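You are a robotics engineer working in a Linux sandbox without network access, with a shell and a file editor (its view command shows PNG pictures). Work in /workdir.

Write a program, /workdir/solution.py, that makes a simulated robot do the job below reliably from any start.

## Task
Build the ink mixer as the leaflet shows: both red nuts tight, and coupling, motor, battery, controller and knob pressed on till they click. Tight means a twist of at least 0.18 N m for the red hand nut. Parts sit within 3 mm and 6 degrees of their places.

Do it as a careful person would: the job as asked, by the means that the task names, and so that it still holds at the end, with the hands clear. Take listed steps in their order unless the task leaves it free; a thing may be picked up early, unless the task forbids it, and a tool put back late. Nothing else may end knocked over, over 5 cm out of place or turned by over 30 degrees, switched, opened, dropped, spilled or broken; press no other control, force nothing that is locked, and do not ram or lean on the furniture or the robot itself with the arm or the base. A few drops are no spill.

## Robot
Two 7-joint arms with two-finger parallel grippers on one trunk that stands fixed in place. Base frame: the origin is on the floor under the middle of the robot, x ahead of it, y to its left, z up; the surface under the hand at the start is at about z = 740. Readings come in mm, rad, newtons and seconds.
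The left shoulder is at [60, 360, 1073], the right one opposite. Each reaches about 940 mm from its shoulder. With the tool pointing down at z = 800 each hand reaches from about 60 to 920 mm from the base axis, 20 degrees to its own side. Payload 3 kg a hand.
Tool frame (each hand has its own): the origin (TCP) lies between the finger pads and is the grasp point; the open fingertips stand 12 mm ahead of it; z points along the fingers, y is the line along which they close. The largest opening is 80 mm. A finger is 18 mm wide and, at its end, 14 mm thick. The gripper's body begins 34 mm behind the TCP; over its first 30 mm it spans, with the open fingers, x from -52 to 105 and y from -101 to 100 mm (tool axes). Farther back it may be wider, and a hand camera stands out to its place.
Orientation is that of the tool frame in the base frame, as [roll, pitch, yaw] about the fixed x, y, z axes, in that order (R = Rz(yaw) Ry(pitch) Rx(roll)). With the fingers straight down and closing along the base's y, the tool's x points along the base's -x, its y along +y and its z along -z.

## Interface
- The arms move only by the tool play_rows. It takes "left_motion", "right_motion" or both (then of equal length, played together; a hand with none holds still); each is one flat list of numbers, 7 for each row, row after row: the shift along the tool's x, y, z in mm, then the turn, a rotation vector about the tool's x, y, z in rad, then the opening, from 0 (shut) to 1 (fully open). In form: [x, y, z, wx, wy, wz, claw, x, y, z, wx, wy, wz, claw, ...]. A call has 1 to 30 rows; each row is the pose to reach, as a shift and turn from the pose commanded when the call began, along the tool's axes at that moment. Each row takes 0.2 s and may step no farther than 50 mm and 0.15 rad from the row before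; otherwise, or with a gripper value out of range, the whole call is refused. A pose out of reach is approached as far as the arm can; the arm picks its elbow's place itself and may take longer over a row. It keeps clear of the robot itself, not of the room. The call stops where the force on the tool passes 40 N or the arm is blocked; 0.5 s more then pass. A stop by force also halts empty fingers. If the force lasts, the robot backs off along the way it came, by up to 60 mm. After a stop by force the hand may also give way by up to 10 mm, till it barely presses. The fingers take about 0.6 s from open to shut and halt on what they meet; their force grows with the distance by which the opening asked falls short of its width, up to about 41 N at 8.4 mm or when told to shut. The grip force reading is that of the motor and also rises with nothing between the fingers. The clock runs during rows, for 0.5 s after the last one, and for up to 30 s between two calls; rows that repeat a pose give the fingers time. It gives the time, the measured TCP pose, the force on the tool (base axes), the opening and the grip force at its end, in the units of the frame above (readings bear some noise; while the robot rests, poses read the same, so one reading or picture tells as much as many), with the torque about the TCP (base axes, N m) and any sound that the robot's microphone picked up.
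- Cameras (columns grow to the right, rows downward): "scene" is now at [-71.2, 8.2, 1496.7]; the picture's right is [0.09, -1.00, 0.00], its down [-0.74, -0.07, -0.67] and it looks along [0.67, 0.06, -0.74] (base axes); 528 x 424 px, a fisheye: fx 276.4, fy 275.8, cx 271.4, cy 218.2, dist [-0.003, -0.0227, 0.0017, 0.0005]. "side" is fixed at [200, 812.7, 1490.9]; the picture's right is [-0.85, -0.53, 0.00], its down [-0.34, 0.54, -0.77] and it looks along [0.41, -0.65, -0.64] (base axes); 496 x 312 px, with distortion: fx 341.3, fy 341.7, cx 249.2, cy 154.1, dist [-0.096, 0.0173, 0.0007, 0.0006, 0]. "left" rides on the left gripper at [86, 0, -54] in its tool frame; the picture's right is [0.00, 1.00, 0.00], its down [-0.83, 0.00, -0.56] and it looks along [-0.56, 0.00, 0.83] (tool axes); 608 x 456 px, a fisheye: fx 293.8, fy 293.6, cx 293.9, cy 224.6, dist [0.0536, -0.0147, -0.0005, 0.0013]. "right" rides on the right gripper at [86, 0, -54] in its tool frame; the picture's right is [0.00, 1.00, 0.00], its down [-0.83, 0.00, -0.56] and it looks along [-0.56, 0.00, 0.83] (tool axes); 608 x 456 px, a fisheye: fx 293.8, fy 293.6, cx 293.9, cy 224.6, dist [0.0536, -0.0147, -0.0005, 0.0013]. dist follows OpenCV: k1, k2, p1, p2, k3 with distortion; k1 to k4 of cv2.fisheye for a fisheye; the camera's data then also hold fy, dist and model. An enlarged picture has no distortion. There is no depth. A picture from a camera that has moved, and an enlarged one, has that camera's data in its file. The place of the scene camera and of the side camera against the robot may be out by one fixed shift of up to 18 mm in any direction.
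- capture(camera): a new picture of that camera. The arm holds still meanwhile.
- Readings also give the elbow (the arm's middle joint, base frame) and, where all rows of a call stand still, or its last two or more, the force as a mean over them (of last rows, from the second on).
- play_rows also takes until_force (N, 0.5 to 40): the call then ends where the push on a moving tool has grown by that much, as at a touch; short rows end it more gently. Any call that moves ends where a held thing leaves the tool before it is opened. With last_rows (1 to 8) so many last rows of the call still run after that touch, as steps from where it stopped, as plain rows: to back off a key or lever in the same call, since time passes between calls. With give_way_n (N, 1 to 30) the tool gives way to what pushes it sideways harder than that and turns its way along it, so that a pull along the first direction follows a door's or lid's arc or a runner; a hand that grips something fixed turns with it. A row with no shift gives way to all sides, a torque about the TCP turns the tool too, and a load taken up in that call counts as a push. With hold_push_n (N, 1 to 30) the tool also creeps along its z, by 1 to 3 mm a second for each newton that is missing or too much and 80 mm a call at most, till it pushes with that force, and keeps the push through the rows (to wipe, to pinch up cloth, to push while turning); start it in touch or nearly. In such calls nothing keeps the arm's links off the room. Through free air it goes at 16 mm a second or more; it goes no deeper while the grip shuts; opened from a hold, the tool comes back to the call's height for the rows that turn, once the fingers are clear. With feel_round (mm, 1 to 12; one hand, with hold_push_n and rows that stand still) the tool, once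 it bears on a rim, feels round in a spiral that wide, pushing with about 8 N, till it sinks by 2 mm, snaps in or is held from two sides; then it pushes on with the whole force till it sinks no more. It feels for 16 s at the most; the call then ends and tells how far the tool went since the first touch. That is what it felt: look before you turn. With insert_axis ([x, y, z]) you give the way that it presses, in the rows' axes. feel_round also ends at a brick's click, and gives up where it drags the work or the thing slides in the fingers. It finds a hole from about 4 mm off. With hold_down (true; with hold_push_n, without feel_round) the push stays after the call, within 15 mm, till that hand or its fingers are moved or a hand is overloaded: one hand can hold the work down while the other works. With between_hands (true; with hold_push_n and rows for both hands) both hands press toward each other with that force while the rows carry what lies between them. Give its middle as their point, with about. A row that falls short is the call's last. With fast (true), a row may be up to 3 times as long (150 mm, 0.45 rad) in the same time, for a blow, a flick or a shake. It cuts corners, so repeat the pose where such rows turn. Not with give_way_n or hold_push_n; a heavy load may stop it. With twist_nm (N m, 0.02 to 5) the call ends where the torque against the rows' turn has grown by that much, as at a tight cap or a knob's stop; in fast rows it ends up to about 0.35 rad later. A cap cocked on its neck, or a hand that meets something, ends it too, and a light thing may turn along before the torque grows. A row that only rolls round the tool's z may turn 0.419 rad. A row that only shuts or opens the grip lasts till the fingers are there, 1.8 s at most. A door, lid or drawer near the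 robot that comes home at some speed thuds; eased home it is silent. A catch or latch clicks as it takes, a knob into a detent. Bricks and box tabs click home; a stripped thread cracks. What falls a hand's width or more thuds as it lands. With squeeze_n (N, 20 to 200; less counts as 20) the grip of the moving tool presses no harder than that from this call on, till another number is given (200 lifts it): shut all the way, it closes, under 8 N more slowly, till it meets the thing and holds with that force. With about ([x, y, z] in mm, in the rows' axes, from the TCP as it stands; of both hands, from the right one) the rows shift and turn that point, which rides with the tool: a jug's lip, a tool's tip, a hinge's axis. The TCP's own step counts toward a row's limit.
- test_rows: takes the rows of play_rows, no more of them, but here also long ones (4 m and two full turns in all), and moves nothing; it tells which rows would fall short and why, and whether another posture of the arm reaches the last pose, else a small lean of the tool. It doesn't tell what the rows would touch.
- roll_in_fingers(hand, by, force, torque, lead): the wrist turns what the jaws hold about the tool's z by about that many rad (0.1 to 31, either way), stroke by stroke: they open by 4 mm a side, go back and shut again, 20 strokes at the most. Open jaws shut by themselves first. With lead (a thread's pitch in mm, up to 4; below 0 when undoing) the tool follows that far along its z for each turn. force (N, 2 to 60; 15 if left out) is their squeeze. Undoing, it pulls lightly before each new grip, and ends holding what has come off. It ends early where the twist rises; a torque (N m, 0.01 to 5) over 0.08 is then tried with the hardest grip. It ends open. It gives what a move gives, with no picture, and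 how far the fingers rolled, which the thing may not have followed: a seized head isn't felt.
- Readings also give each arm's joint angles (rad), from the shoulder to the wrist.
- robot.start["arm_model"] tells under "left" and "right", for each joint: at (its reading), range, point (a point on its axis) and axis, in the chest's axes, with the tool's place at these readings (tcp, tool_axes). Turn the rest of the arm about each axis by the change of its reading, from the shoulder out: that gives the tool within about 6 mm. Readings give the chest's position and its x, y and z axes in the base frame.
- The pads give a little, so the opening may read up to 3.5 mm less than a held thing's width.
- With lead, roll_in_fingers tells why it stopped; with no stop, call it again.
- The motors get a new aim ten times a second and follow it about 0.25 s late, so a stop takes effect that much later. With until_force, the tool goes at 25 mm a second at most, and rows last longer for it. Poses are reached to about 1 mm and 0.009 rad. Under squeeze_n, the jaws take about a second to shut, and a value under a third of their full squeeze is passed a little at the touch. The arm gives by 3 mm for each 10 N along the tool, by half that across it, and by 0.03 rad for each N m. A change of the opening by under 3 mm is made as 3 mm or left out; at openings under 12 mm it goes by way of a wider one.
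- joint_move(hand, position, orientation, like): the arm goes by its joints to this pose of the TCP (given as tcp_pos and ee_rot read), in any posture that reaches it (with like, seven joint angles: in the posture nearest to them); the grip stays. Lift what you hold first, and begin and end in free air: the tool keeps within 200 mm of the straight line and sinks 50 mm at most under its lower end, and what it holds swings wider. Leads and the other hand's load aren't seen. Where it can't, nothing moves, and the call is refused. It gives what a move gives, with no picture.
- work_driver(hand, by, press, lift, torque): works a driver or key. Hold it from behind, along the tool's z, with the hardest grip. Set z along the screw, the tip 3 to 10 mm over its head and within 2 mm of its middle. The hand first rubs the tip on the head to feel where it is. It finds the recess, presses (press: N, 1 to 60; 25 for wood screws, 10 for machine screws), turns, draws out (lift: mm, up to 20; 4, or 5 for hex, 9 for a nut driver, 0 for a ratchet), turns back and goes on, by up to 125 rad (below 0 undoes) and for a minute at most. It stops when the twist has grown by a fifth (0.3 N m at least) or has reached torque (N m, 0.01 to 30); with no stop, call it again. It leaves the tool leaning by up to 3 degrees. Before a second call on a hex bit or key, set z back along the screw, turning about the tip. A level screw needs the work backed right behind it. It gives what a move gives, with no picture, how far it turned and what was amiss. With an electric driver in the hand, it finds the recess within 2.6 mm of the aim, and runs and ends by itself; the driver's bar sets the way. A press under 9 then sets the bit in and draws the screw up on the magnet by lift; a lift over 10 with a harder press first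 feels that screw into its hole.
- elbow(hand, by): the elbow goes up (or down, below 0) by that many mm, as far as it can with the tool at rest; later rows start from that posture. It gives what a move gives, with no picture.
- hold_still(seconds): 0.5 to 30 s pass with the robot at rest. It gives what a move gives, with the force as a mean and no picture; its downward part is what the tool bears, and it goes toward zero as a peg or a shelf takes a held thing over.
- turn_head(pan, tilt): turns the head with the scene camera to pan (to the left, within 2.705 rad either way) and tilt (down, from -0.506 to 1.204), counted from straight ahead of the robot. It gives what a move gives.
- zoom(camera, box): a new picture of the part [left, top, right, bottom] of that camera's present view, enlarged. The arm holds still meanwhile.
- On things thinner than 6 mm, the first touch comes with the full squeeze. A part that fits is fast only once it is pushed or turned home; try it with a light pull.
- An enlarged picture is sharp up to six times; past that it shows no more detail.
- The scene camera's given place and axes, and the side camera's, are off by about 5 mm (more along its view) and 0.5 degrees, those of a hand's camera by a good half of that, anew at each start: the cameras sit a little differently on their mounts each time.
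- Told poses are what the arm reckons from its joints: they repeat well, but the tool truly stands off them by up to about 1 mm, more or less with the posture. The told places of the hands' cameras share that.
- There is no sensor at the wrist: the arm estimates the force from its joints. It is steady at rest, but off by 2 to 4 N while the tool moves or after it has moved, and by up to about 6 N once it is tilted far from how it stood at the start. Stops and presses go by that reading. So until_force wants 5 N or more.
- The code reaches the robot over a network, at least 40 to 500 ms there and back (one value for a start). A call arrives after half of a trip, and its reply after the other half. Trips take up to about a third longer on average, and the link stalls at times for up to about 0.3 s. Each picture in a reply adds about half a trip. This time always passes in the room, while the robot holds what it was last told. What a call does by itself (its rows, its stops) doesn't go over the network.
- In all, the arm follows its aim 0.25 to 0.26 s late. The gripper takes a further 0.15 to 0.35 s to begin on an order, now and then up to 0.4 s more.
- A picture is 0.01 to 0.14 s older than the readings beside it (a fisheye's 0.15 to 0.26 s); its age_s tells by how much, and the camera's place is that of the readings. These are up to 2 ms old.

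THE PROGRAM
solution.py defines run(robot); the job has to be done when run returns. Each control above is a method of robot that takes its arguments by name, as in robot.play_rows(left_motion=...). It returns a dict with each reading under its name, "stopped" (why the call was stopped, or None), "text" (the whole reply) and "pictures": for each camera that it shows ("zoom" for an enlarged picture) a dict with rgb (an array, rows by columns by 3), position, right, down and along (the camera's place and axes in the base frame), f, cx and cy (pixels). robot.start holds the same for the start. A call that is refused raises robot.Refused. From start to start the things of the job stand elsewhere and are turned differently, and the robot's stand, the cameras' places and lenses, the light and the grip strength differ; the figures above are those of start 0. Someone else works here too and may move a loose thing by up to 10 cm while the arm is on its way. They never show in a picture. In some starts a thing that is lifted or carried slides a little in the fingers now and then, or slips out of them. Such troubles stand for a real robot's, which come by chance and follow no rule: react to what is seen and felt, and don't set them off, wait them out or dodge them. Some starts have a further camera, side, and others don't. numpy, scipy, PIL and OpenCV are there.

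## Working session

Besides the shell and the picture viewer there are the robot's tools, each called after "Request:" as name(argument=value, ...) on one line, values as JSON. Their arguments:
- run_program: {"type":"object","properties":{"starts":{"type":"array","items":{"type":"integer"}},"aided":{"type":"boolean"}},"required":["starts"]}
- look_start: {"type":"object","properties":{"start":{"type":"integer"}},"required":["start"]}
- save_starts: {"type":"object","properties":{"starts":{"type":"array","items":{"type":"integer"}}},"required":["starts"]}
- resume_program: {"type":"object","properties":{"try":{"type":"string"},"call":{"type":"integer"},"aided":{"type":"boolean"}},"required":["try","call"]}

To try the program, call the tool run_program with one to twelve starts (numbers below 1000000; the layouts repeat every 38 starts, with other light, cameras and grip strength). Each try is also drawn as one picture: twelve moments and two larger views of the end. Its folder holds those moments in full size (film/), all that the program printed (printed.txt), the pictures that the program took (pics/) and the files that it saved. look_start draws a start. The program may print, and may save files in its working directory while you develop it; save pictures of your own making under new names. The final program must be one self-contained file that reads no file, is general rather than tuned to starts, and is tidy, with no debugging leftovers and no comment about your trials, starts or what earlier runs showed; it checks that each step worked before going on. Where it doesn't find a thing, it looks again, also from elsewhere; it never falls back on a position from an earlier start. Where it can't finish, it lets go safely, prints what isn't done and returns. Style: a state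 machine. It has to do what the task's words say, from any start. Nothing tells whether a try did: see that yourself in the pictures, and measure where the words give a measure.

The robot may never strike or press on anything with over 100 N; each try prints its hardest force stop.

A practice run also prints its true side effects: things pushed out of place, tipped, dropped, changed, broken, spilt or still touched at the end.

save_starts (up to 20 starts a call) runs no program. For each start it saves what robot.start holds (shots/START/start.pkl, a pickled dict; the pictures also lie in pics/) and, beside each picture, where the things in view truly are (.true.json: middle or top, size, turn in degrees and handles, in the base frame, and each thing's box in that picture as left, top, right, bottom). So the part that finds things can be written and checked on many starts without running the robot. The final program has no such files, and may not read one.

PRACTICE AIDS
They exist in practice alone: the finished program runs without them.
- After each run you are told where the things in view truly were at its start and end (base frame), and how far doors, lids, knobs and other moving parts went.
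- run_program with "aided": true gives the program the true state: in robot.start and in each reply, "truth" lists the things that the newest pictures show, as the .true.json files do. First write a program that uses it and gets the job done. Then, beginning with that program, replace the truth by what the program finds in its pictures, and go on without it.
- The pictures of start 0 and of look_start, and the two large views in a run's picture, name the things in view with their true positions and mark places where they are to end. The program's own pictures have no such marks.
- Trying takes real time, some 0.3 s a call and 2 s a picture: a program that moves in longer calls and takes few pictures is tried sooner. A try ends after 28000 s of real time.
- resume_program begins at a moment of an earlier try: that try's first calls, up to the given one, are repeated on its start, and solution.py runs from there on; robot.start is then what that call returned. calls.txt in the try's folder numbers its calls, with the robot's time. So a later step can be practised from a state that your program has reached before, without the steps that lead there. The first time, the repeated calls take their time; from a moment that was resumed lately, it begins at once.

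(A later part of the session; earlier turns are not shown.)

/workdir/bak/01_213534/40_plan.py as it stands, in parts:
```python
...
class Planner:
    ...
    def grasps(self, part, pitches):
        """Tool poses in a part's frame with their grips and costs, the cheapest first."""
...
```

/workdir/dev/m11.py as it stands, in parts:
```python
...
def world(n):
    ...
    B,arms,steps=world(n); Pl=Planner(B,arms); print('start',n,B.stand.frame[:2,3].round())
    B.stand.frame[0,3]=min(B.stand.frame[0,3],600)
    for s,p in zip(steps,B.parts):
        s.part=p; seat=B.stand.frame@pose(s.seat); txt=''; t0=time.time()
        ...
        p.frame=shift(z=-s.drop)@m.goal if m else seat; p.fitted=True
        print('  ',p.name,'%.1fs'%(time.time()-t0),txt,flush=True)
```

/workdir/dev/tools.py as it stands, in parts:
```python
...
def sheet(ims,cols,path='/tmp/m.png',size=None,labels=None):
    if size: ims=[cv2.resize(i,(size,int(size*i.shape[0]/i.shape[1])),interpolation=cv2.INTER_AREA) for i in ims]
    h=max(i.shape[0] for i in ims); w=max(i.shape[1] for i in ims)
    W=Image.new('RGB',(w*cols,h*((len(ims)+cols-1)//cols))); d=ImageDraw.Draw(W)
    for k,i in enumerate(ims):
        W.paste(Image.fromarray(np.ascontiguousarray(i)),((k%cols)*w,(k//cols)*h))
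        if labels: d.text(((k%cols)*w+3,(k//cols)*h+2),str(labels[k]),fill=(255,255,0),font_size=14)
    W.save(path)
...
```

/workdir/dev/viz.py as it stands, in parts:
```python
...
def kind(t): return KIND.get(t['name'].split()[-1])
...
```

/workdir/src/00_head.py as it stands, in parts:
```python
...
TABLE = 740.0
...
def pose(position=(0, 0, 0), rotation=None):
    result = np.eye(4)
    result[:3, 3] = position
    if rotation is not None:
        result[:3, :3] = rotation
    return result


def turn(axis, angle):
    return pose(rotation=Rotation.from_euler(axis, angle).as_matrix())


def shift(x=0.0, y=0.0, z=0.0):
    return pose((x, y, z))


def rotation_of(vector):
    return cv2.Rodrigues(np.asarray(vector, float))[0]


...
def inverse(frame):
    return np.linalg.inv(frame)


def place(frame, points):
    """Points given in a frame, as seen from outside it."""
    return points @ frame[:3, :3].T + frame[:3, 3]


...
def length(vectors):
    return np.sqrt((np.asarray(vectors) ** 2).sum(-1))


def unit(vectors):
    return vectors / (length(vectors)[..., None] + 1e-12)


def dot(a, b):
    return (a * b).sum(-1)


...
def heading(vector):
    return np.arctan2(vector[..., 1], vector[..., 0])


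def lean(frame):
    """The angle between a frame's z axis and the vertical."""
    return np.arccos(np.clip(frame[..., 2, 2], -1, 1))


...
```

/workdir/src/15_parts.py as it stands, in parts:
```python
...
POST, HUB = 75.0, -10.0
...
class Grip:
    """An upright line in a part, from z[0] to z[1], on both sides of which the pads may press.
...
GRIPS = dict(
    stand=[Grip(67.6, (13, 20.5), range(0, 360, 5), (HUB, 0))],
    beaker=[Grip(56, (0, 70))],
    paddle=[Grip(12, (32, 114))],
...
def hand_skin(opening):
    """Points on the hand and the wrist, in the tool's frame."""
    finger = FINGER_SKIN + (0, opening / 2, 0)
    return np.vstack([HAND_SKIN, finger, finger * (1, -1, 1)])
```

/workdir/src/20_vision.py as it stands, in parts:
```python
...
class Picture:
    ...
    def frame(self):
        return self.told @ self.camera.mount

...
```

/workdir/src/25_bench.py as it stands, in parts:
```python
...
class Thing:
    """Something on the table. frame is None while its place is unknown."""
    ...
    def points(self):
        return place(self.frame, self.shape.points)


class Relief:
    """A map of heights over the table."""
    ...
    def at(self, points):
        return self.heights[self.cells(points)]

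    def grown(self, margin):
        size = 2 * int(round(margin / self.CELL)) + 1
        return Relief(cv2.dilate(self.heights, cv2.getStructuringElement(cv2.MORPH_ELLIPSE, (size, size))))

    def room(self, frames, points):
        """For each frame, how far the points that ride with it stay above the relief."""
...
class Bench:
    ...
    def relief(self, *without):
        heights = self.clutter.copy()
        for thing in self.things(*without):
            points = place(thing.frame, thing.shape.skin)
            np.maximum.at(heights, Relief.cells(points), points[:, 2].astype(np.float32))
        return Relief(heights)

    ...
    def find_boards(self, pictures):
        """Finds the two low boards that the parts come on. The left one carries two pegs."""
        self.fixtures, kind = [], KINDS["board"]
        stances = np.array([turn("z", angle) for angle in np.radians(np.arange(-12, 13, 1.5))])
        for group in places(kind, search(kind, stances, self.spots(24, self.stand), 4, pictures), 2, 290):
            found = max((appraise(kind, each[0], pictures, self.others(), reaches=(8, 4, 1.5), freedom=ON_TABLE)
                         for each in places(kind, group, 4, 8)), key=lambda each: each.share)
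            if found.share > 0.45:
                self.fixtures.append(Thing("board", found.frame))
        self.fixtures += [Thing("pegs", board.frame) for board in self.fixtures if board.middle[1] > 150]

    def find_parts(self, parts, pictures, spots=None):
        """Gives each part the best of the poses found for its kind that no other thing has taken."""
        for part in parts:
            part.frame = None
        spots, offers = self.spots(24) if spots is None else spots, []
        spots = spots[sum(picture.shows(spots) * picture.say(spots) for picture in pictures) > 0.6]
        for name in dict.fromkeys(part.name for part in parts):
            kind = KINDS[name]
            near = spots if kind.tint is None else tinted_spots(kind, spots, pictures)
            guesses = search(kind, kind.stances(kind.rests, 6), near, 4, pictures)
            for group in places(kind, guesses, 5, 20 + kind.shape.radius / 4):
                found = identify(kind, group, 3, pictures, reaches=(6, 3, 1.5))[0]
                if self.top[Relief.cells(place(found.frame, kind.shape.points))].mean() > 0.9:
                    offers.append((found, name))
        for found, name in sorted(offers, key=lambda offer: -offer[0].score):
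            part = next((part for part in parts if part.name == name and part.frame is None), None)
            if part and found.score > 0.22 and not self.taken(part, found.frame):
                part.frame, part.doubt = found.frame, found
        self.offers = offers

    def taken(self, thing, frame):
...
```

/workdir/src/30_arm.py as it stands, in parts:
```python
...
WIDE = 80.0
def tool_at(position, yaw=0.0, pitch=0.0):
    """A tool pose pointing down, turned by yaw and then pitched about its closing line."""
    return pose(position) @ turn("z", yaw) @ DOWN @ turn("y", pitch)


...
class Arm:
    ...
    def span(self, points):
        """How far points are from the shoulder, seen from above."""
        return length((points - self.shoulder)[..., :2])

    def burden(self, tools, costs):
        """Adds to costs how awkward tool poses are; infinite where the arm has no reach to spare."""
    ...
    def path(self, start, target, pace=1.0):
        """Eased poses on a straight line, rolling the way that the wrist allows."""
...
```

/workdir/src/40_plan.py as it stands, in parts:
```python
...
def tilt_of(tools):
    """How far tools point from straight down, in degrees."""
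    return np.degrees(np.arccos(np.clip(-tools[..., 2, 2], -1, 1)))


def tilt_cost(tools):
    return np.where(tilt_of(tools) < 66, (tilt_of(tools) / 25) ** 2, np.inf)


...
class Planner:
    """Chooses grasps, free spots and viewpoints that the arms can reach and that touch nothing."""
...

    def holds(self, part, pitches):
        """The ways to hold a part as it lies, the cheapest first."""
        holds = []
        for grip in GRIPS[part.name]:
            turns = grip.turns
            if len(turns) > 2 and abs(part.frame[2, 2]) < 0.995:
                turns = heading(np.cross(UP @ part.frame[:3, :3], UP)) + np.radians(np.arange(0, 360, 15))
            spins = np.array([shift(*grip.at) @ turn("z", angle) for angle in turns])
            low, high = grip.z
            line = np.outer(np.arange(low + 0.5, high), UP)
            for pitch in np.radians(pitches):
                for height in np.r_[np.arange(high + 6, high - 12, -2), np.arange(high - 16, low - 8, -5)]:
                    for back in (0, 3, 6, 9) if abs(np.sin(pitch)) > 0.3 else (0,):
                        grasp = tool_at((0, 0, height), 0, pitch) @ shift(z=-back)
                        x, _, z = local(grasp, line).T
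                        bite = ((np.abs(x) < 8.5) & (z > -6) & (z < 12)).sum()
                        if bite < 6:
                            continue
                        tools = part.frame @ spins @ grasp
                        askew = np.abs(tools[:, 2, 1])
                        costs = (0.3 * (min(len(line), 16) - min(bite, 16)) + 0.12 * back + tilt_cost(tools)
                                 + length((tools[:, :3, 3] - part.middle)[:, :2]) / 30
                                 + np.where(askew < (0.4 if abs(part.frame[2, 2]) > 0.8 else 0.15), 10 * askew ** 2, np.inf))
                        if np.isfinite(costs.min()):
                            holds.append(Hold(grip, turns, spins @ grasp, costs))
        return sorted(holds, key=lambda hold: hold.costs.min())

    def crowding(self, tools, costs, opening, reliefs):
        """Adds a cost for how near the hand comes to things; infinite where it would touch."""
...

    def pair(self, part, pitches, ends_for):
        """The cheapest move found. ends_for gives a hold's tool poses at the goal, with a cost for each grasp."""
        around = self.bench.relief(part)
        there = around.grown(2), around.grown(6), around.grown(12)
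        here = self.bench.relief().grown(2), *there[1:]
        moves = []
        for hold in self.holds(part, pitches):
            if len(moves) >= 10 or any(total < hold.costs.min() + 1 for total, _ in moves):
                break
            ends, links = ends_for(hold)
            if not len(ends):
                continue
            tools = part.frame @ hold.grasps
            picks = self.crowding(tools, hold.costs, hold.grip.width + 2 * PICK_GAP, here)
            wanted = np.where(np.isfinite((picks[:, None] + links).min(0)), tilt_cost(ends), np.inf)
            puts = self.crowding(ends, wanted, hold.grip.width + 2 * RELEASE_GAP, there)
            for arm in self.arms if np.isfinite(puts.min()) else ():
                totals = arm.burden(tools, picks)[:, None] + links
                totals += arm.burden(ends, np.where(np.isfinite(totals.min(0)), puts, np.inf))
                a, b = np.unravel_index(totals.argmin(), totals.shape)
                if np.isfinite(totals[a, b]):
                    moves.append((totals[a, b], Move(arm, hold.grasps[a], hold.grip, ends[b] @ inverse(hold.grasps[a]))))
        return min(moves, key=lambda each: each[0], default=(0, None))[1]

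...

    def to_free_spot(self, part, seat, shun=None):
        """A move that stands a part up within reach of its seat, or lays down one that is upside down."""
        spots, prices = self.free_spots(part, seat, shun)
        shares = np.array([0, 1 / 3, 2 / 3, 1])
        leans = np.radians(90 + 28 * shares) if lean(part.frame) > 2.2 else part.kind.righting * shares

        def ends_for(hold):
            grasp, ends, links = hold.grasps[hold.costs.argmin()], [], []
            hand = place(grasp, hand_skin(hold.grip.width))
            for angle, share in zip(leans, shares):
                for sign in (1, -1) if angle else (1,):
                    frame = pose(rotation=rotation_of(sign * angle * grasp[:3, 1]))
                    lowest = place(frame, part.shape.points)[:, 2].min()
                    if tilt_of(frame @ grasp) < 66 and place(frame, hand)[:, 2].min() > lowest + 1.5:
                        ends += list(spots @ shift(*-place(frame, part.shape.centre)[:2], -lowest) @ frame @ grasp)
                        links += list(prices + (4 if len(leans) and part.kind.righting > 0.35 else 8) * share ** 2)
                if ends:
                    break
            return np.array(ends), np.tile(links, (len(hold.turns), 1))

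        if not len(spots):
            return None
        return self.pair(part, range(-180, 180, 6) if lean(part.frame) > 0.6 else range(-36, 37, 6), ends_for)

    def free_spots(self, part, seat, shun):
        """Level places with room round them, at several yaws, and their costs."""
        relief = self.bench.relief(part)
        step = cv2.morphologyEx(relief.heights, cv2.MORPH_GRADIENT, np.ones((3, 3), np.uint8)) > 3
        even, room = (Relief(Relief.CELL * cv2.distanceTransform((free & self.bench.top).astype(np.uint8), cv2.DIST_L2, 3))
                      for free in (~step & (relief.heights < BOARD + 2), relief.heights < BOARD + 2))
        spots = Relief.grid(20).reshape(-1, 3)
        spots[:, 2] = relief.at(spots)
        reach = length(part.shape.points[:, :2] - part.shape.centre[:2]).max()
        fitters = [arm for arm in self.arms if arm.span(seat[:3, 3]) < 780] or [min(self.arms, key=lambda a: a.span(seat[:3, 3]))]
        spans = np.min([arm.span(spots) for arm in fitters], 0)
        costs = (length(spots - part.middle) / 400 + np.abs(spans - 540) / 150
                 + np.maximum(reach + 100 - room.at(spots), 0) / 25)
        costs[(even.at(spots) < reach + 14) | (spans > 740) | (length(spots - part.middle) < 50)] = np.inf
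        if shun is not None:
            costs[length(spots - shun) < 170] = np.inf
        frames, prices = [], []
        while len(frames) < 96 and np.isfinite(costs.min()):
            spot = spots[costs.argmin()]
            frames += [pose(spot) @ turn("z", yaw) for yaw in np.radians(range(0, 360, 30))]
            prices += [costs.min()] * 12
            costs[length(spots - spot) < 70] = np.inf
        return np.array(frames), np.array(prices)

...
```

```bash
cd /workdir && python3 - <<'E'
p='/workdir/src/40_plan.py'; s=open(p).read()
s=s.replace('''    def holds(self, part, pitches):
        """The ways to hold a part as it lies, the cheapest first."""''','''    def holds(self, part, pitches, goal_lean):
        """The ways to hold a part as it lies, first those that are cheap there and at the goal."""''')
s=s.replace("return sorted(holds, key=lambda hold: hold.costs.min())","return sorted(holds, key=lambda hold: hold.costs.min() + ((tilt_of(hold.grasps[0]) - goal_lean) / 30) ** 2)")
s=s.replace("def pair(self, part, pitches, ends_for):","def pair(self, part, pitches, ends_for, goal_lean=0):")
s=s.replace("for hold in self.holds(part, pitches):","for hold in self.holds(part, pitches, goal_lean):")
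s=s.replace("else range(-36, 37, 6), ends_for)","else range(-36, 37, 6), ends_for, np.degrees(leans[0]))")
s=s.replace("(4 if len(leans) and part.kind.righting > 0.35 else 8) * share ** 2","4 * share ** 2")
open(p,'w').write(s)
E
cat > dev/m12.py <<'E'
import sys; sys.path.insert(0,'/workdir/dev')
from m11 import *
n=int(sys.argv[1]); k=int(sys.argv[2])
B,arms,steps=world(n); Pl=Planner(B,arms); B.stand.frame[0,3]=600
for s,p in list(zip(steps,B.parts))[:k]: p.frame=B.stand.frame@pose(s.seat)
p=B.parts[k]; print(p.name,p.middle,np.degrees(lean(p.frame)),p.points[:,2].min())
H=Pl.holds(p,range(-180,180,6) if lean(p.frame)>.6 else range(-36,37,6),0); r=B.relief().grown(2)
print(len(H)); out=[]
for h in H:
    T=p.frame@h.grasps; ok=np.isfinite(h.costs); room=r.room(T[ok],hand_skin(min(80,h.grip.width+18)))
    out.append((room.max(),tilt_of(T[ok][room.argmax()])*np.sign(T[ok][room.argmax()][2,0]),tilt_of(h.grasps[0]),h.grasps[0][2,3],h,T[ok][room.argmax()]))
for o in [o for o in out if o[2]<75][:int(sys.argv[3])]:
    pts=hand_skin(min(80,o[4].grip.width+18)); q=place(o[5],pts); w=(q[:,2]-r.at(q)).argmin()
    print('room %.1f tilt %.0f inpart %.0f z %.0f'%o[:4],pts[w].round(),r.at(q[w]).round(),[a.burden(o[5][None],np.zeros(1)).round(1) for a in arms])
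h=B.relief().heights; im=cv2.applyColorMap((np.sqrt(np.clip(h-740,0,270)/270)*255).astype('uint8'),cv2.COLORMAP_TURBO)[...,::-1]; im[~B.top]//=2
sheet([im[::-1,::-1]],1)
E
python3 dev/m12.py 26 5 12; python3 dev/m12.py 14 1 25;  python3 dev/m12.py 26 8 25
```

```text
bridge [841.93619174 -56.08613298 754.53757184] 0.21271521349790165 745.6894036365402
831
room -0.2 tilt -0 inpart 0 z 12 [  9. -55.  12.] 746.0 [array([inf]), array([inf])]
room -2.2 tilt -0 inpart 0 z 10 [  9. -55.  12.] 746.0 [array([inf]), array([inf])]
room -0.3 tilt -0 inpart 0 z 12 [  9. -55.  12.] 746.0 [array([inf]), array([inf])]
room -2.3 tilt -0 inpart 0 z 10 [  9. -55.  12.] 746.0 [array([inf]), array([inf])]
room -4.3 tilt -0 inpart 0 z 8 [  9. -55.  12.] 746.0 [array([inf]), array([inf])]
room -4.2 tilt -0 inpart 0 z 8 [  9. -55.  12.] 746.0 [array([inf]), array([inf])]
room -6.3 tilt -0 inpart 0 z 6 [  9. -55.  12.] 746.0 [array([inf]), array([inf])]
room -8.3 tilt -0 inpart 0 z 4 [  9. -55.  12.] 746.0 [array([inf]), array([inf])]
room -6.2 tilt -0 inpart 0 z 6 [  9. -55.  12.] 746.0 [array([inf]), array([inf])]
room -8.2 tilt -0 inpart 0 z 4 [  9. -55.  12.] 746.0 [array([inf]), array([inf])]
room -1.0 tilt -6 inpart 6 z 12 [  9. -55.  12.] 746.0 [array([inf]), array([inf])]
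room -1.0 tilt 6 inpart 6 z 12 [-9. 55. 12.] 746.0 [array([inf]), array([inf])]
paddle [777.87876145 631.81977235 756.51281929] 100.36185772862609 739.6945645232523
3824
room 1.4 tilt 40 inpart 60 z 58 [-9. 15. 12.] 740.0 [array([inf]), array([inf])]
room -20.8 tilt -40 inpart 60 z 58 [108. -18. -43.] 740.0 [array([inf]), array([inf])]
room 1.6 tilt 46 inpart 54 z 58 [-9. 15. 12.] 740.0 [array([inf]), array([inf])]
room -32.1 tilt -46 inpart 54 z 58 [108. -18. -43.] 740.0 [array([inf]), array([inf])]
room 2.3 tilt 40 inpart 60 z 53 [-9. 15. 12.] 740.0 [array([inf]), array([inf])]
room -19.9 tilt -40 inpart 60 z 53 [108. -18. -43.] 740.0 [array([inf]), array([inf])]
room 1.4 tilt 34 inpart 66 z 58 [-9. 15. 12.] 740.0 [array([inf]), array([inf])]
room -9.1 tilt -34 inpart 66 z 58 [108. -18. -43.] 740.0 [array([inf]), array([inf])]
room 0.5 tilt 40 inpart 60 z 63 [-9. 15. 12.] 740.0 [array([inf]), array([inf])]
room -21.7 tilt -40 inpart 60 z 63 [108. -18. -43.] 740.0 [array([inf]), array([inf])]
room 1.3 tilt 46 inpart 54 z 53 [-48.   3. -43.] 751.0 [array([inf]), array([inf])]
room -31.2 tilt -46 inpart 54 z 53 [108. -18. -43.] 740.0 [array([inf]), array([inf])]
room 0.7 tilt 46 inpart 54 z 63 [-9. 15. 12.] 740.0 [array([inf]), array([inf])]
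room -33.0 tilt -46 inpart 54 z 63 [108. -18. -43.] 740.0 [array([inf]), array([inf])]
room 2.3 tilt 34 inpart 66 z 53 [-9. 15. 12.] 740.0 [array([inf]), array([inf])]
room -8.2 tilt -34 inpart 66 z 53 [108. -18. -43.] 740.0 [array([inf]), array([inf])]
room 3.2 tilt 40 inpart 60 z 48 [-9. 15. 12.] 740.0 [array([inf]), array([inf])]
room -19.0 tilt -40 inpart 60 z 48 [108. -18. -43.] 740.0 [array([inf]), array([inf])]
room 0.5 tilt 34 inpart 66 z 63 [-9. 15. 12.] 740.0 [array([inf]), array([inf])]
room -10.0 tilt -34 inpart 66 z 63 [108. -18. -43.] 740.0 [array([inf]), array([inf])]
room -0.4 tilt 40 inpart 60 z 68 [-9. 15. 12.] 740.0 [array([inf]), array([inf])]
room -22.6 tilt -40 inpart 60 z 68 [108. -18. -43.] 740.0 [array([inf]), array([inf])]
room -0.9 tilt 52 inpart 48 z 58 [-55. -17. -43.] 740.0 [array([inf]), array([inf])]
room -42.9 tilt -52 inpart 48 z 58 [108. -18. -43.] 740.0 [array([inf]), array([inf])]
room -2.8 tilt 46 inpart 54 z 48 [-55.   3. -43.] 751.0 [array([inf]), array([inf])]
nut [625.71936512  49.20964269 752.70454189] 90.35629871204617 738.6163580700058
1364
room -99.2 tilt 36 inpart 54 z 10 [-41.  10. -43.] 862.0 [array([0.1]), array([1.2])]
room -132.6 tilt -36 inpart 54 z 10 [108. -11. -43.] 856.0 [array([0.]), array([inf])]
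room -103.4 tilt 36 inpart 54 z 8 [-48.  10. -43.] 862.0 [array([0.1]), array([1.1])]
room -128.4 tilt -36 inpart 54 z 8 [108.  18. -50.] 857.0 [array([0.]), array([inf])]
room -99.2 tilt 36 inpart 54 z 12 [-41.  10. -43.] 862.0 [array([0.1]), array([1.2])]
room -134.2 tilt -36 inpart 54 z 12 [108.  18. -43.] 857.0 [array([0.]), array([inf])]
room -105.4 tilt 42 inpart 48 z 10 [-41.  10. -43.] 862.0 [array([0.1]), array([inf])]
room -140.5 tilt -42 inpart 48 z 10 [108.  18. -50.] 857.0 [array([0.]), array([inf])]
room -93.2 tilt 30 inpart 60 z 10 [-41.  10. -43.] 862.0 [array([0.2]), array([0.9])]
room -122.2 tilt -30 inpart 60 z 10 [108.  18. -43.] 857.0 [array([0.]), array([inf])]
room -96.7 tilt 30 inpart 60 z 8 [-48.  10. -43.] 862.0 [array([0.2]), array([0.9])]
room -120.7 tilt -30 inpart 60 z 8 [108. -18. -43.] 856.0 [array([0.]), array([inf])]
room -95.7 tilt 36 inpart 54 z 14 [-55.   3. -43.] 850.0 [array([0.1]), array([1.2])]
room -134.2 tilt -36 inpart 54 z 14 [108.  18. -43.] 857.0 [array([0.]), array([inf])]
room -105.4 tilt 42 inpart 48 z 12 [-41.  10. -43.] 862.0 [array([0.1]), array([inf])]
room -144.3 tilt -42 inpart 48 z 12 [108. -18. -43.] 856.0 [array([0.]), array([inf])]
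room -93.2 tilt 30 inpart 60 z 12 [-41.  10. -43.] 862.0 [array([0.2]), array([0.9])]
room -122.2 tilt -30 inpart 60 z 12 [108.  18. -43.] 857.0 [array([0.]), array([inf])]
room -95.8 tilt 36 inpart 54 z 16 [-55.  10. -43.] 850.0 [array([0.1]), array([1.2])]
room -134.2 tilt -36 inpart 54 z 16 [108.  18. -43.] 857.0 [array([0.]), array([inf])]
room -103.1 tilt 42 inpart 48 z 14 [-55.   3. -43.] 850.0 [array([0.1]), array([inf])]
room -144.3 tilt -42 inpart 48 z 14 [108. -18. -43.] 856.0 [array([0.]), array([inf])]
room -93.2 tilt 30 inpart 60 z 14 [-41.  10. -43.] 862.0 [array([0.2]), array([1.])]
room -122.3 tilt -30 inpart 60 z 14 [108.  18. -43.] 857.0 [array([0.]), array([inf])]
room -103.1 tilt 42 inpart 48 z 16 [-55.  10. -43.] 850.0 [array([0.]), array([inf])]
```

View /tmp/m.png

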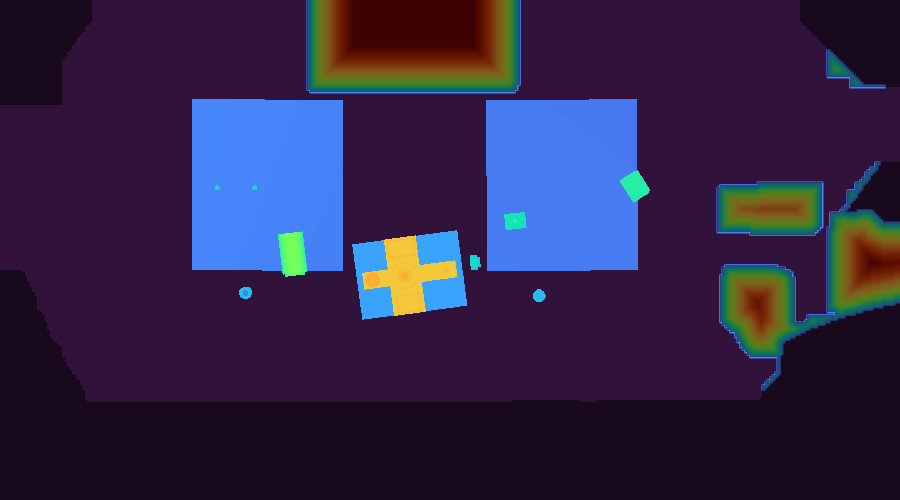

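```bash
cd /workdir && python3 - <<'E'
p='/workdir/src/40_plan.py'; s=open(p).read()
a=s.index('    def to_free_spot(self'); b=s.index('    def free_spots(self')
s=s[:a]+'''    def to_free_spot(self, part, seat, shun=None):
        """A move that stands a part up within reach of its seat, or None.

        One that is upside down is first laid down; one that lies badly is first laid elsewhere.
        """
        spots, prices = self.free_spots(part, seat, shun)
        now, shares = lean(part.frame), np.linspace(0, 1, 4)

        def ends_for(hold):
            grasp = hold.grasps[hold.costs.argmin()]
            hand = place(grasp, hand_skin(hold.grip.width))
            for share, angle in zip(shares, leans):
                frame = min((pose(rotation=rotation_of(a * grasp[:3, 1])) for a in (angle, -angle)), key=lambda f: tilt_of(f @ grasp))
                lowest = place(frame, part.shape.points)[:, 2].min()
                if tilt_of(frame @ grasp) < 66 and place(frame, hand)[:, 2].min() > lowest + 1.5:
                    goals = spots @ shift(*-place(frame, part.shape.centre)[:2], -lowest) @ frame
                    outward = unit((goals[:, :3, 3] - self.nearest(goals[0, :3, 3]).shoulder) * (1, 1, 0))
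                    costs = prices + 4 * share ** 2 + 4 * (angle > 1) * np.abs(dot(goals[:, :3, 2], outward))
                    return goals @ grasp, np.tile(costs, (len(hold.turns), 1))
            return [], None

        tries = [np.radians(90 + 28 * shares)] if now > 2.2 else [part.kind.righting * shares] + [[now]] * (now > 0.6)
        for leans in tries if len(spots) else ():
            move = self.pair(part, range(-180, 180, 6) if now > 0.6 else range(-36, 37, 6), ends_for, np.degrees(leans[0]))
            if move:
                return move
        return None

    def nearest(self, point):
        return min(self.arms, key=lambda arm: arm.span(point))

    def stand_route(self):
        """An arm and its tool poses that slide the stand, held by its ring, within reach of both arms."""
        stand, middle = self.bench.stand, self.bench.stand.frame[:3, 3]
        ring = place(stand.frame, np.array([HUB, 0, 28.0]))
        tools = np.array([tool_at(ring, yaw, pitch) for yaw in np.radians(range(0, 360, 5)) for pitch in np.radians(range(-15, 16, 5))])
        relief = self.bench.relief()
        costs = self.crowding(tools, tilt_cost(tools), WIDE, [relief.grown(2), Relief(relief.grown(8).heights - 9)])
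        arm = self.nearest(middle)
        costs = arm.burden(tools, costs)
        if np.isinf(costs.min()):
            return None
        tool, relief = tools[costs.argmin()], self.bench.relief(stand)
        offsets = np.moveaxis(np.mgrid[-300:41:10, -250:251:10, :1][..., 0], 0, -1).astype(float)
        bare = (relief.heights < TABLE + 2) & self.bench.top
        gaps = Relief(Relief.CELL * cv2.distanceTransform(bare.astype(np.uint8), cv2.DIST_L2, 3))
        gaps = gaps.at(offsets[:, :, None] + stand.points[stand.shape.points[:, 2] < 1]).min(-1)
        steps = np.where(length(offsets) < 1, 0, np.inf).astype(np.float32)
        rooms = relief.grown(10).room(np.array([pose(each) @ tool for each in offsets.reshape(-1, 3)]), hand_skin(WIDE))
        free = (gaps >= min(14, gaps[steps == 0][0] - 1)) & (rooms.reshape(gaps.shape) > 5) | (steps == 0)
        for _ in range(40):
            steps = np.where(free, np.minimum(steps, cv2.erode(steps, np.ones((3, 3), np.uint8)) + 1), np.inf).astype(np.float32)
        costs = steps / 25 + sum(np.maximum(each.span(middle + offsets) - 670, 0) / 25 for each in self.arms)
        for part in self.bench.parts:
            if part.frame is not None:
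                costs += np.maximum(210 - length((middle + offsets - part.middle)[..., :2]), 0) ** 2 / 1500
        route = [np.unravel_index(costs.argmin(), costs.shape)]
        while steps[route[-1]]:
            before = (steps == steps[route[-1]] - 1) & (length(offsets - offsets[route[-1]]) < 15)
            route.append(np.unravel_index(np.where(before, length(offsets), np.inf).argmin(), costs.shape))
        return (arm, [pose(offsets[cell]) @ tool for cell in route[::-1]]) if len(route) > 3 else None

'''+s[b:]
s=s.replace("or [min(self.arms, key=lambda a: a.span(seat[:3, 3]))]","or [self.nearest(seat[:3, 3])]")
open(p,'w').write(s)
p='/workdir/src/15_parts.py'; s=open(p).read()
s=s.replace("    stand=[Grip(67.6, (13, 20.5), range(0, 360, 5), (HUB, 0))],\n","")
open(p,'w').write(s)
p='/workdir/src/25_bench.py'; s=open(p).read()
s=s.replace('''self.fixtures.append(Thing("board", found.frame))''','''self.fixtures.append(Thing("board", shift(*found.frame[:2, 3], TABLE) @ turn("z", heading(found.frame[:3, 0]))))''')
s=s.replace("part.frame, part.doubt = found.frame, found\n        self.offers = offers\n","part.frame = found.frame\n")
open(p,'w').write(s)
p='/workdir/dev/m11.py'; s=open(p).read()
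s=s.replace("    B.stand.frame[0,3]=min(B.stand.frame[0,3],600)\n","""    for t in B.fixtures: t.frame[2,3]=740
    for p in B.parts: p.frame=shift(z=-(p.points[:,2]-B.relief(*B.parts).at(p.points)).min())@p.frame
    r=Pl.stand_route()
    if r: B.stand.frame=r[1][-1]@inverse(r[1][0])@B.stand.frame; print(' route',r[0].side,len(r[1]),tilt_of(r[1][0]).round(),B.stand.frame[:2,3].round())
""")
s=s.replace("print('  ',p.name,'%.1fs'%(time.time()-t0),txt,flush=True)","if 'STAGE' in txt or tilt_of(m.goal@m.grasp)>17: print('  ',p.name,'%.1fs'%(time.time()-t0),txt,flush=True)")
open(p,'w').write(s)
E
(python3 dev/m11.py 14 13 16 17 22 23 > /tmp/a.txt 2>&1 &  python3 dev/m11.py 26 24 28 33 36 37 > /tmp/b.txt 2>&1; wait); cat /tmp/a.txt /tmp/b.txt
```

```text
start 14 [710.  78.]
 route left 14 5.0 [580.  58.]
Traceback (most recent call last):
  File "/workdir/dev/m11.py", line 31, in <module>
    m=Pl.to_free_spot(p,seat); txt+=' STAGE '+show(m,p)
  File "/workdir/src/40_plan.py", line 132, in to_free_spot
    tries = [np.radians(90 + 28 * shares)] if now > 2.2 else [part.kind.righting * shares] + [[now]] * (now > 0.6)
                                                                                             ~~~~~~~~^~~~~~~~~~~~~
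TypeError: can't multiply sequence by non-int of type 'numpy.bool'
start 26 [797. 180.]
 route left 9 10.0 [717. 180.]
Traceback (most recent call last):
  File "/workdir/dev/m11.py", line 31, in <module>
    m=Pl.to_free_spot(p,seat); txt+=' STAGE '+show(m,p)
  File "/workdir/src/40_plan.py", line 132, in to_free_spot
    tries = [np.radians(90 + 28 * shares)] if now > 2.2 else [part.kind.righting * shares] + [[now]] * (now > 0.6)
                                                                                             ~~~~~~~~^~~~~~~~~~~~~
TypeError: can't multiply sequence by non-int of type 'numpy.bool'
```

```bash
cd /workdir && python3 - <<'E'
p='/workdir/src/40_plan.py'; s=open(p).read()
s=s.replace("        tries = [np.radians(90 + 28 * shares)] if now > 2.2 else [part.kind.righting * shares] + [[now]] * (now > 0.6)\n",
"""        upright = part.kind.righting * shares
        tries = [np.radians(90 + 28 * shares)] if now > 2.2 else [upright, [now]] if now > 0.6 else [upright]
""")
open(p,'w').write(s)
E
(python3 dev/m11.py 14 13 16 17 22 23 > /tmp/a.txt 2>&1 &  python3 dev/m11.py 26 24 28 33 36 37 > /tmp/b.txt 2>&1; wait); cat /tmp/a.txt /tmp/b.txt | sed 's/ lean / L/g; s/ tilt / t/g'
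```

```text
start 14 [710.  78.]
 route left 14 5.0 [580.  58.]
   paddle 9.0s  STAGE l w12 z58 t2->2 L100->100 at [527. 620.] STAGE l w12 z58 t46->-49 L100->5 at [538. 614.] SEAT l w12 z83 t0->-0 L0->0 at [580.  68.]
   lid 0.9s  SEAT l w58 z20 t30->30 L0->0 at [581.  68.]
   coupling 1.6s  STAGE l w24 z13 t44->-29 L92->19 at [558. 593.] SEAT l w24 z15 t0->-0 L0->0 at [581.  68.]
   motor 1.5s  STAGE l w48 z55 t35->-48 L89->6 at [660. 314.] SEAT l w48 z53 t0->-0 L0->0 at [581.  68.]
   battery 1.5s  STAGE r w50 z22 t-29->52 L89->8 at [ 562. -411.] SEAT r w50 z30 t15->15 L0->0 at [636.  65.]
   controller 0.2s  SEAT r w40 z24 t21->22 L1->0 at [525.  72.]
start 13 [649.  89.]
 route left 23 0.0 [429. 159.]
   paddle 1.6s  STAGE l w12 z58 t46->-49 L100->5 at [476. 712.] SEAT l w12 z83 t0->0 L0->0 at [439. 158.]
   motor 1.6s  STAGE l w48 z58 t35->-48 L89->6 at [620. 334.] SEAT l w48 z53 t0->0 L0->0 at [439. 158.]
   battery 1.4s  STAGE r w50 z22 t-29->52 L89->8 at [ 600. -267.] SEAT r w50 z32 t-15->-15 L0->0 at [436. 103.]
   controller 0.3s  SEAT l w40 z24 t22->22 L1->0 at [443. 214.]
start 16 [721.   8.]
 route left 14 10.0 [591.  48.]
   nut 1.1s  STAGE l w26 z15 t-25->48 L91->18 at [ 457. -170.] SEAT l w26 z18 t0->-0 L0->0 at [663.  30.]
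   coupling 2.0s  STAGE l w24 z1 t30->-29 L168->109 at [536. 598.] STAGE l w24 z16 t49->-31 L109->29 at [516. 652.] SEAT l w24 z15 t0->-0 L0->0 at [581.  51.]
   motor 1.2s  STAGE l w48 z58 t36->-48 L90->6 at [580. 254.] SEAT l w48 z53 t0->-0 L0->0 at [581.  51.]
   battery 1.3s  STAGE r w50 z16 t-34->55 L112->23 at [ 624. -363.] SEAT r w50 z30 t15->15 L0->0 at [595. 105.]
   controller 0.4s  SEAT l w40 z24 t22->22 L0->0 at [567.  -4.]
start 17 [682.  60.]
 route left 7 0.0 [622.  40.]
   motor 1.4s  STAGE l w48 z54 t30->-48 L90->12 at [600. 279.] SEAT l w48 z53 t0->-0 L0->0 at [612.  42.]
   controller 0.2s  SEAT l w40 z24 t2->22 L20->0 at [604. -14.]
start 22 [804. 130.]
 route left 29 10.0 [524. 120.]
   spacer 1.6s  STAGE l w24 z61 t36->-51 L90->3 at [519. 652.] SEAT l w24 z78 t0->-0 L0->0 at [515.  46.]
   nut 2.2s  STAGE l w26 z9 t9->9 L93->93 at [607. 344.] STAGE l w26 z15 t-27->48 L93->18 at [661. 327.] SEAT l w26 z18 t-0->0 L0->0 at [533. 195.]
   motor 1.1s  STAGE l w48 z49 t23->-48 L89->18 at [600. 363.] SEAT l w48 z53 t0->-0 L0->0 at [523. 110.]
   controller 0.2s  SEAT l w40 z24 t22->22 L1->0 at [578. 103.]
start 23 [740. 165.]
 route left 27 5.0 [480. 145.]
   motor 1.1s  STAGE l w48 z58 t35->-48 L89->6 at [600. 414.] SEAT l w48 z53 t0->-0 L0->0 at [479. 135.]
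   controller 0.2s  SEAT r w40 z24 t21->22 L1->0 at [535. 128.]
   knob 0.7s  STAGE r w24 z13 t-28->41 L88->19 at [ 601. -327.] SEAT r w24 z16 t-8->-8 L0->0 at [535. 128.]
start 26 [797. 180.]
 route left 9 10.0 [717. 180.]
   spacer 1.4s  STAGE l w24 z45 t-29->60 L89->0 at [520. 650.] SEAT l w24 z78 t0->0 L0->0 at [707. 255.]
   bridge 2.2s  STAGE l w62 z16 t36->26 L0->10 at [482. 730.] SEAT l w62 z14 t-0->0 L0->0 at [717. 180.]
   nut 3.0s  STAGE l w26 z10 t-0->-0 L90->90 at [454.   4.] STAGE l w26 z13 t-24->39 L90->27 at [501.  46.] SEAT l w26 z14 t-0->0 L0->0 at [727. 106.]
   coupling 3.3s  STAGE l w24 z1 t42->-29 L179->109 at [515. 638.] STAGE l w24 z16 t49->-31 L109->29 at [558. 574.] SEAT l w24 z15 t0->0 L0->0 at [715. 190.]
   motor 1.4s  STAGE l w48 z63 t30->-54 L90->6 at [558. 554.] SEAT l w48 z53 t0->0 L0->0 at [715. 190.]
   battery 2.0s  STAGE r w50 z20 t-24->51 L90->15 at [497.  55.] SEAT l w50 z30 t15->15 L0->0 at [771. 198.]
   controller 0.3s  SEAT l w40 z24 t22->22 L1->0 at [660. 183.]
start 24 [644.  64.]
 route left 6 0.0 [594.  34.]
   paddle 1.6s  STAGE l w12 z57 t43->-49 L97->5 at [517. 633.] SEAT l w12 z83 t0->-0 L0->0 at [604.  35.]
   motor 1.2s  STAGE l w48 z58 t36->-48 L90->6 at [600. 274.] SEAT l w48 z53 t0->0 L0->0 at [604.  35.]
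   battery 1.3s  STAGE r w50 z22 t41->-33 L89->15 at [ 660. -315.] SEAT r w50 z32 t-15->-15 L0->0 at [609. -21.]
   controller 0.7s  SEAT l w40 z24 t22->22 L1->0 at [599.  91.]
start 28 [776. 221.]
 route left 31 5.0 [476. 251.]
   coupling 2.2s  STAGE l w24 z3 t-22->47 L178->109 at [426. 724.] STAGE l w24 z10 t-31->49 L109->29 at [483. 707.] SEAT l w24 z15 t-0->0 L0->0 at [476. 261.]
   motor 1.3s  STAGE l w48 z58 t35->-48 L89->6 at [598. 474.] SEAT l w48 z53 t0->0 L0->0 at [476. 261.]
   battery 1.9s  STAGE r w50 z22 t41->-33 L89->15 at [ 620. -175.] SEAT l w50 z34 t-15->-15 L0->0 at [532. 255.]
   controller 0.2s  SEAT r w40 z24 t20->22 L2->0 at [421. 267.]
start 33 [714. 178.]
 route left 28 0.0 [444. 188.]
   spacer 1.5s  STAGE l w24 z51 t42->-45 L90->3 at [458. 731.] SEAT l w24 z78 t0->0 L0->0 at [432. 262.]
   coupling 0.5s  SEAT l w24 z17 t-8->22 L27->0 at [442. 197.]
   motor 1.6s  STAGE l w48 z58 t35->-48 L89->6 at [640. 374.] SEAT l w48 z53 t0->0 L0->0 at [442. 197.]
   battery 1.1s  STAGE NONE
   controller 0.4s  SEAT l w40 z24 t22->22 L0->0 at [387. 188.]
start 36 [685. 157.]
 route left 4 0.0 [655. 137.]
   motor 1.7s  STAGE l w48 z58 t35->-48 L89->6 at [600. 374.] SEAT l w48 z53 t0->-0 L0->0 at [645. 139.]
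   battery 1.6s  STAGE r w50 z22 t-29->52 L89->8 at [440. -27.] SEAT l w50 z30 t15->15 L0->0 at [655. 194.]
   controller 0.6s  SEAT r w40 z28 t-26->-22 L15->0 at [634.  84.]
start 37 [709.  12.]
 route left 8 10.0 [639.  32.]
   bush 1.1s  STAGE l w28 z19 t25->-27 L61->9 at [579. 531.] SEAT l w28 z23 t0->-0 L0->0 at [639.  42.]
   motor 1.2s  STAGE r w48 z58 t36->-48 L90->6 at [422.   6.] SEAT l w48 z53 t-0->0 L0->0 at [639.  42.]
   battery 0.9s  STAGE NONE
   controller 0.4s  SEAT r w40 z24 t29->30 L1->0 at [583.  42.]
```

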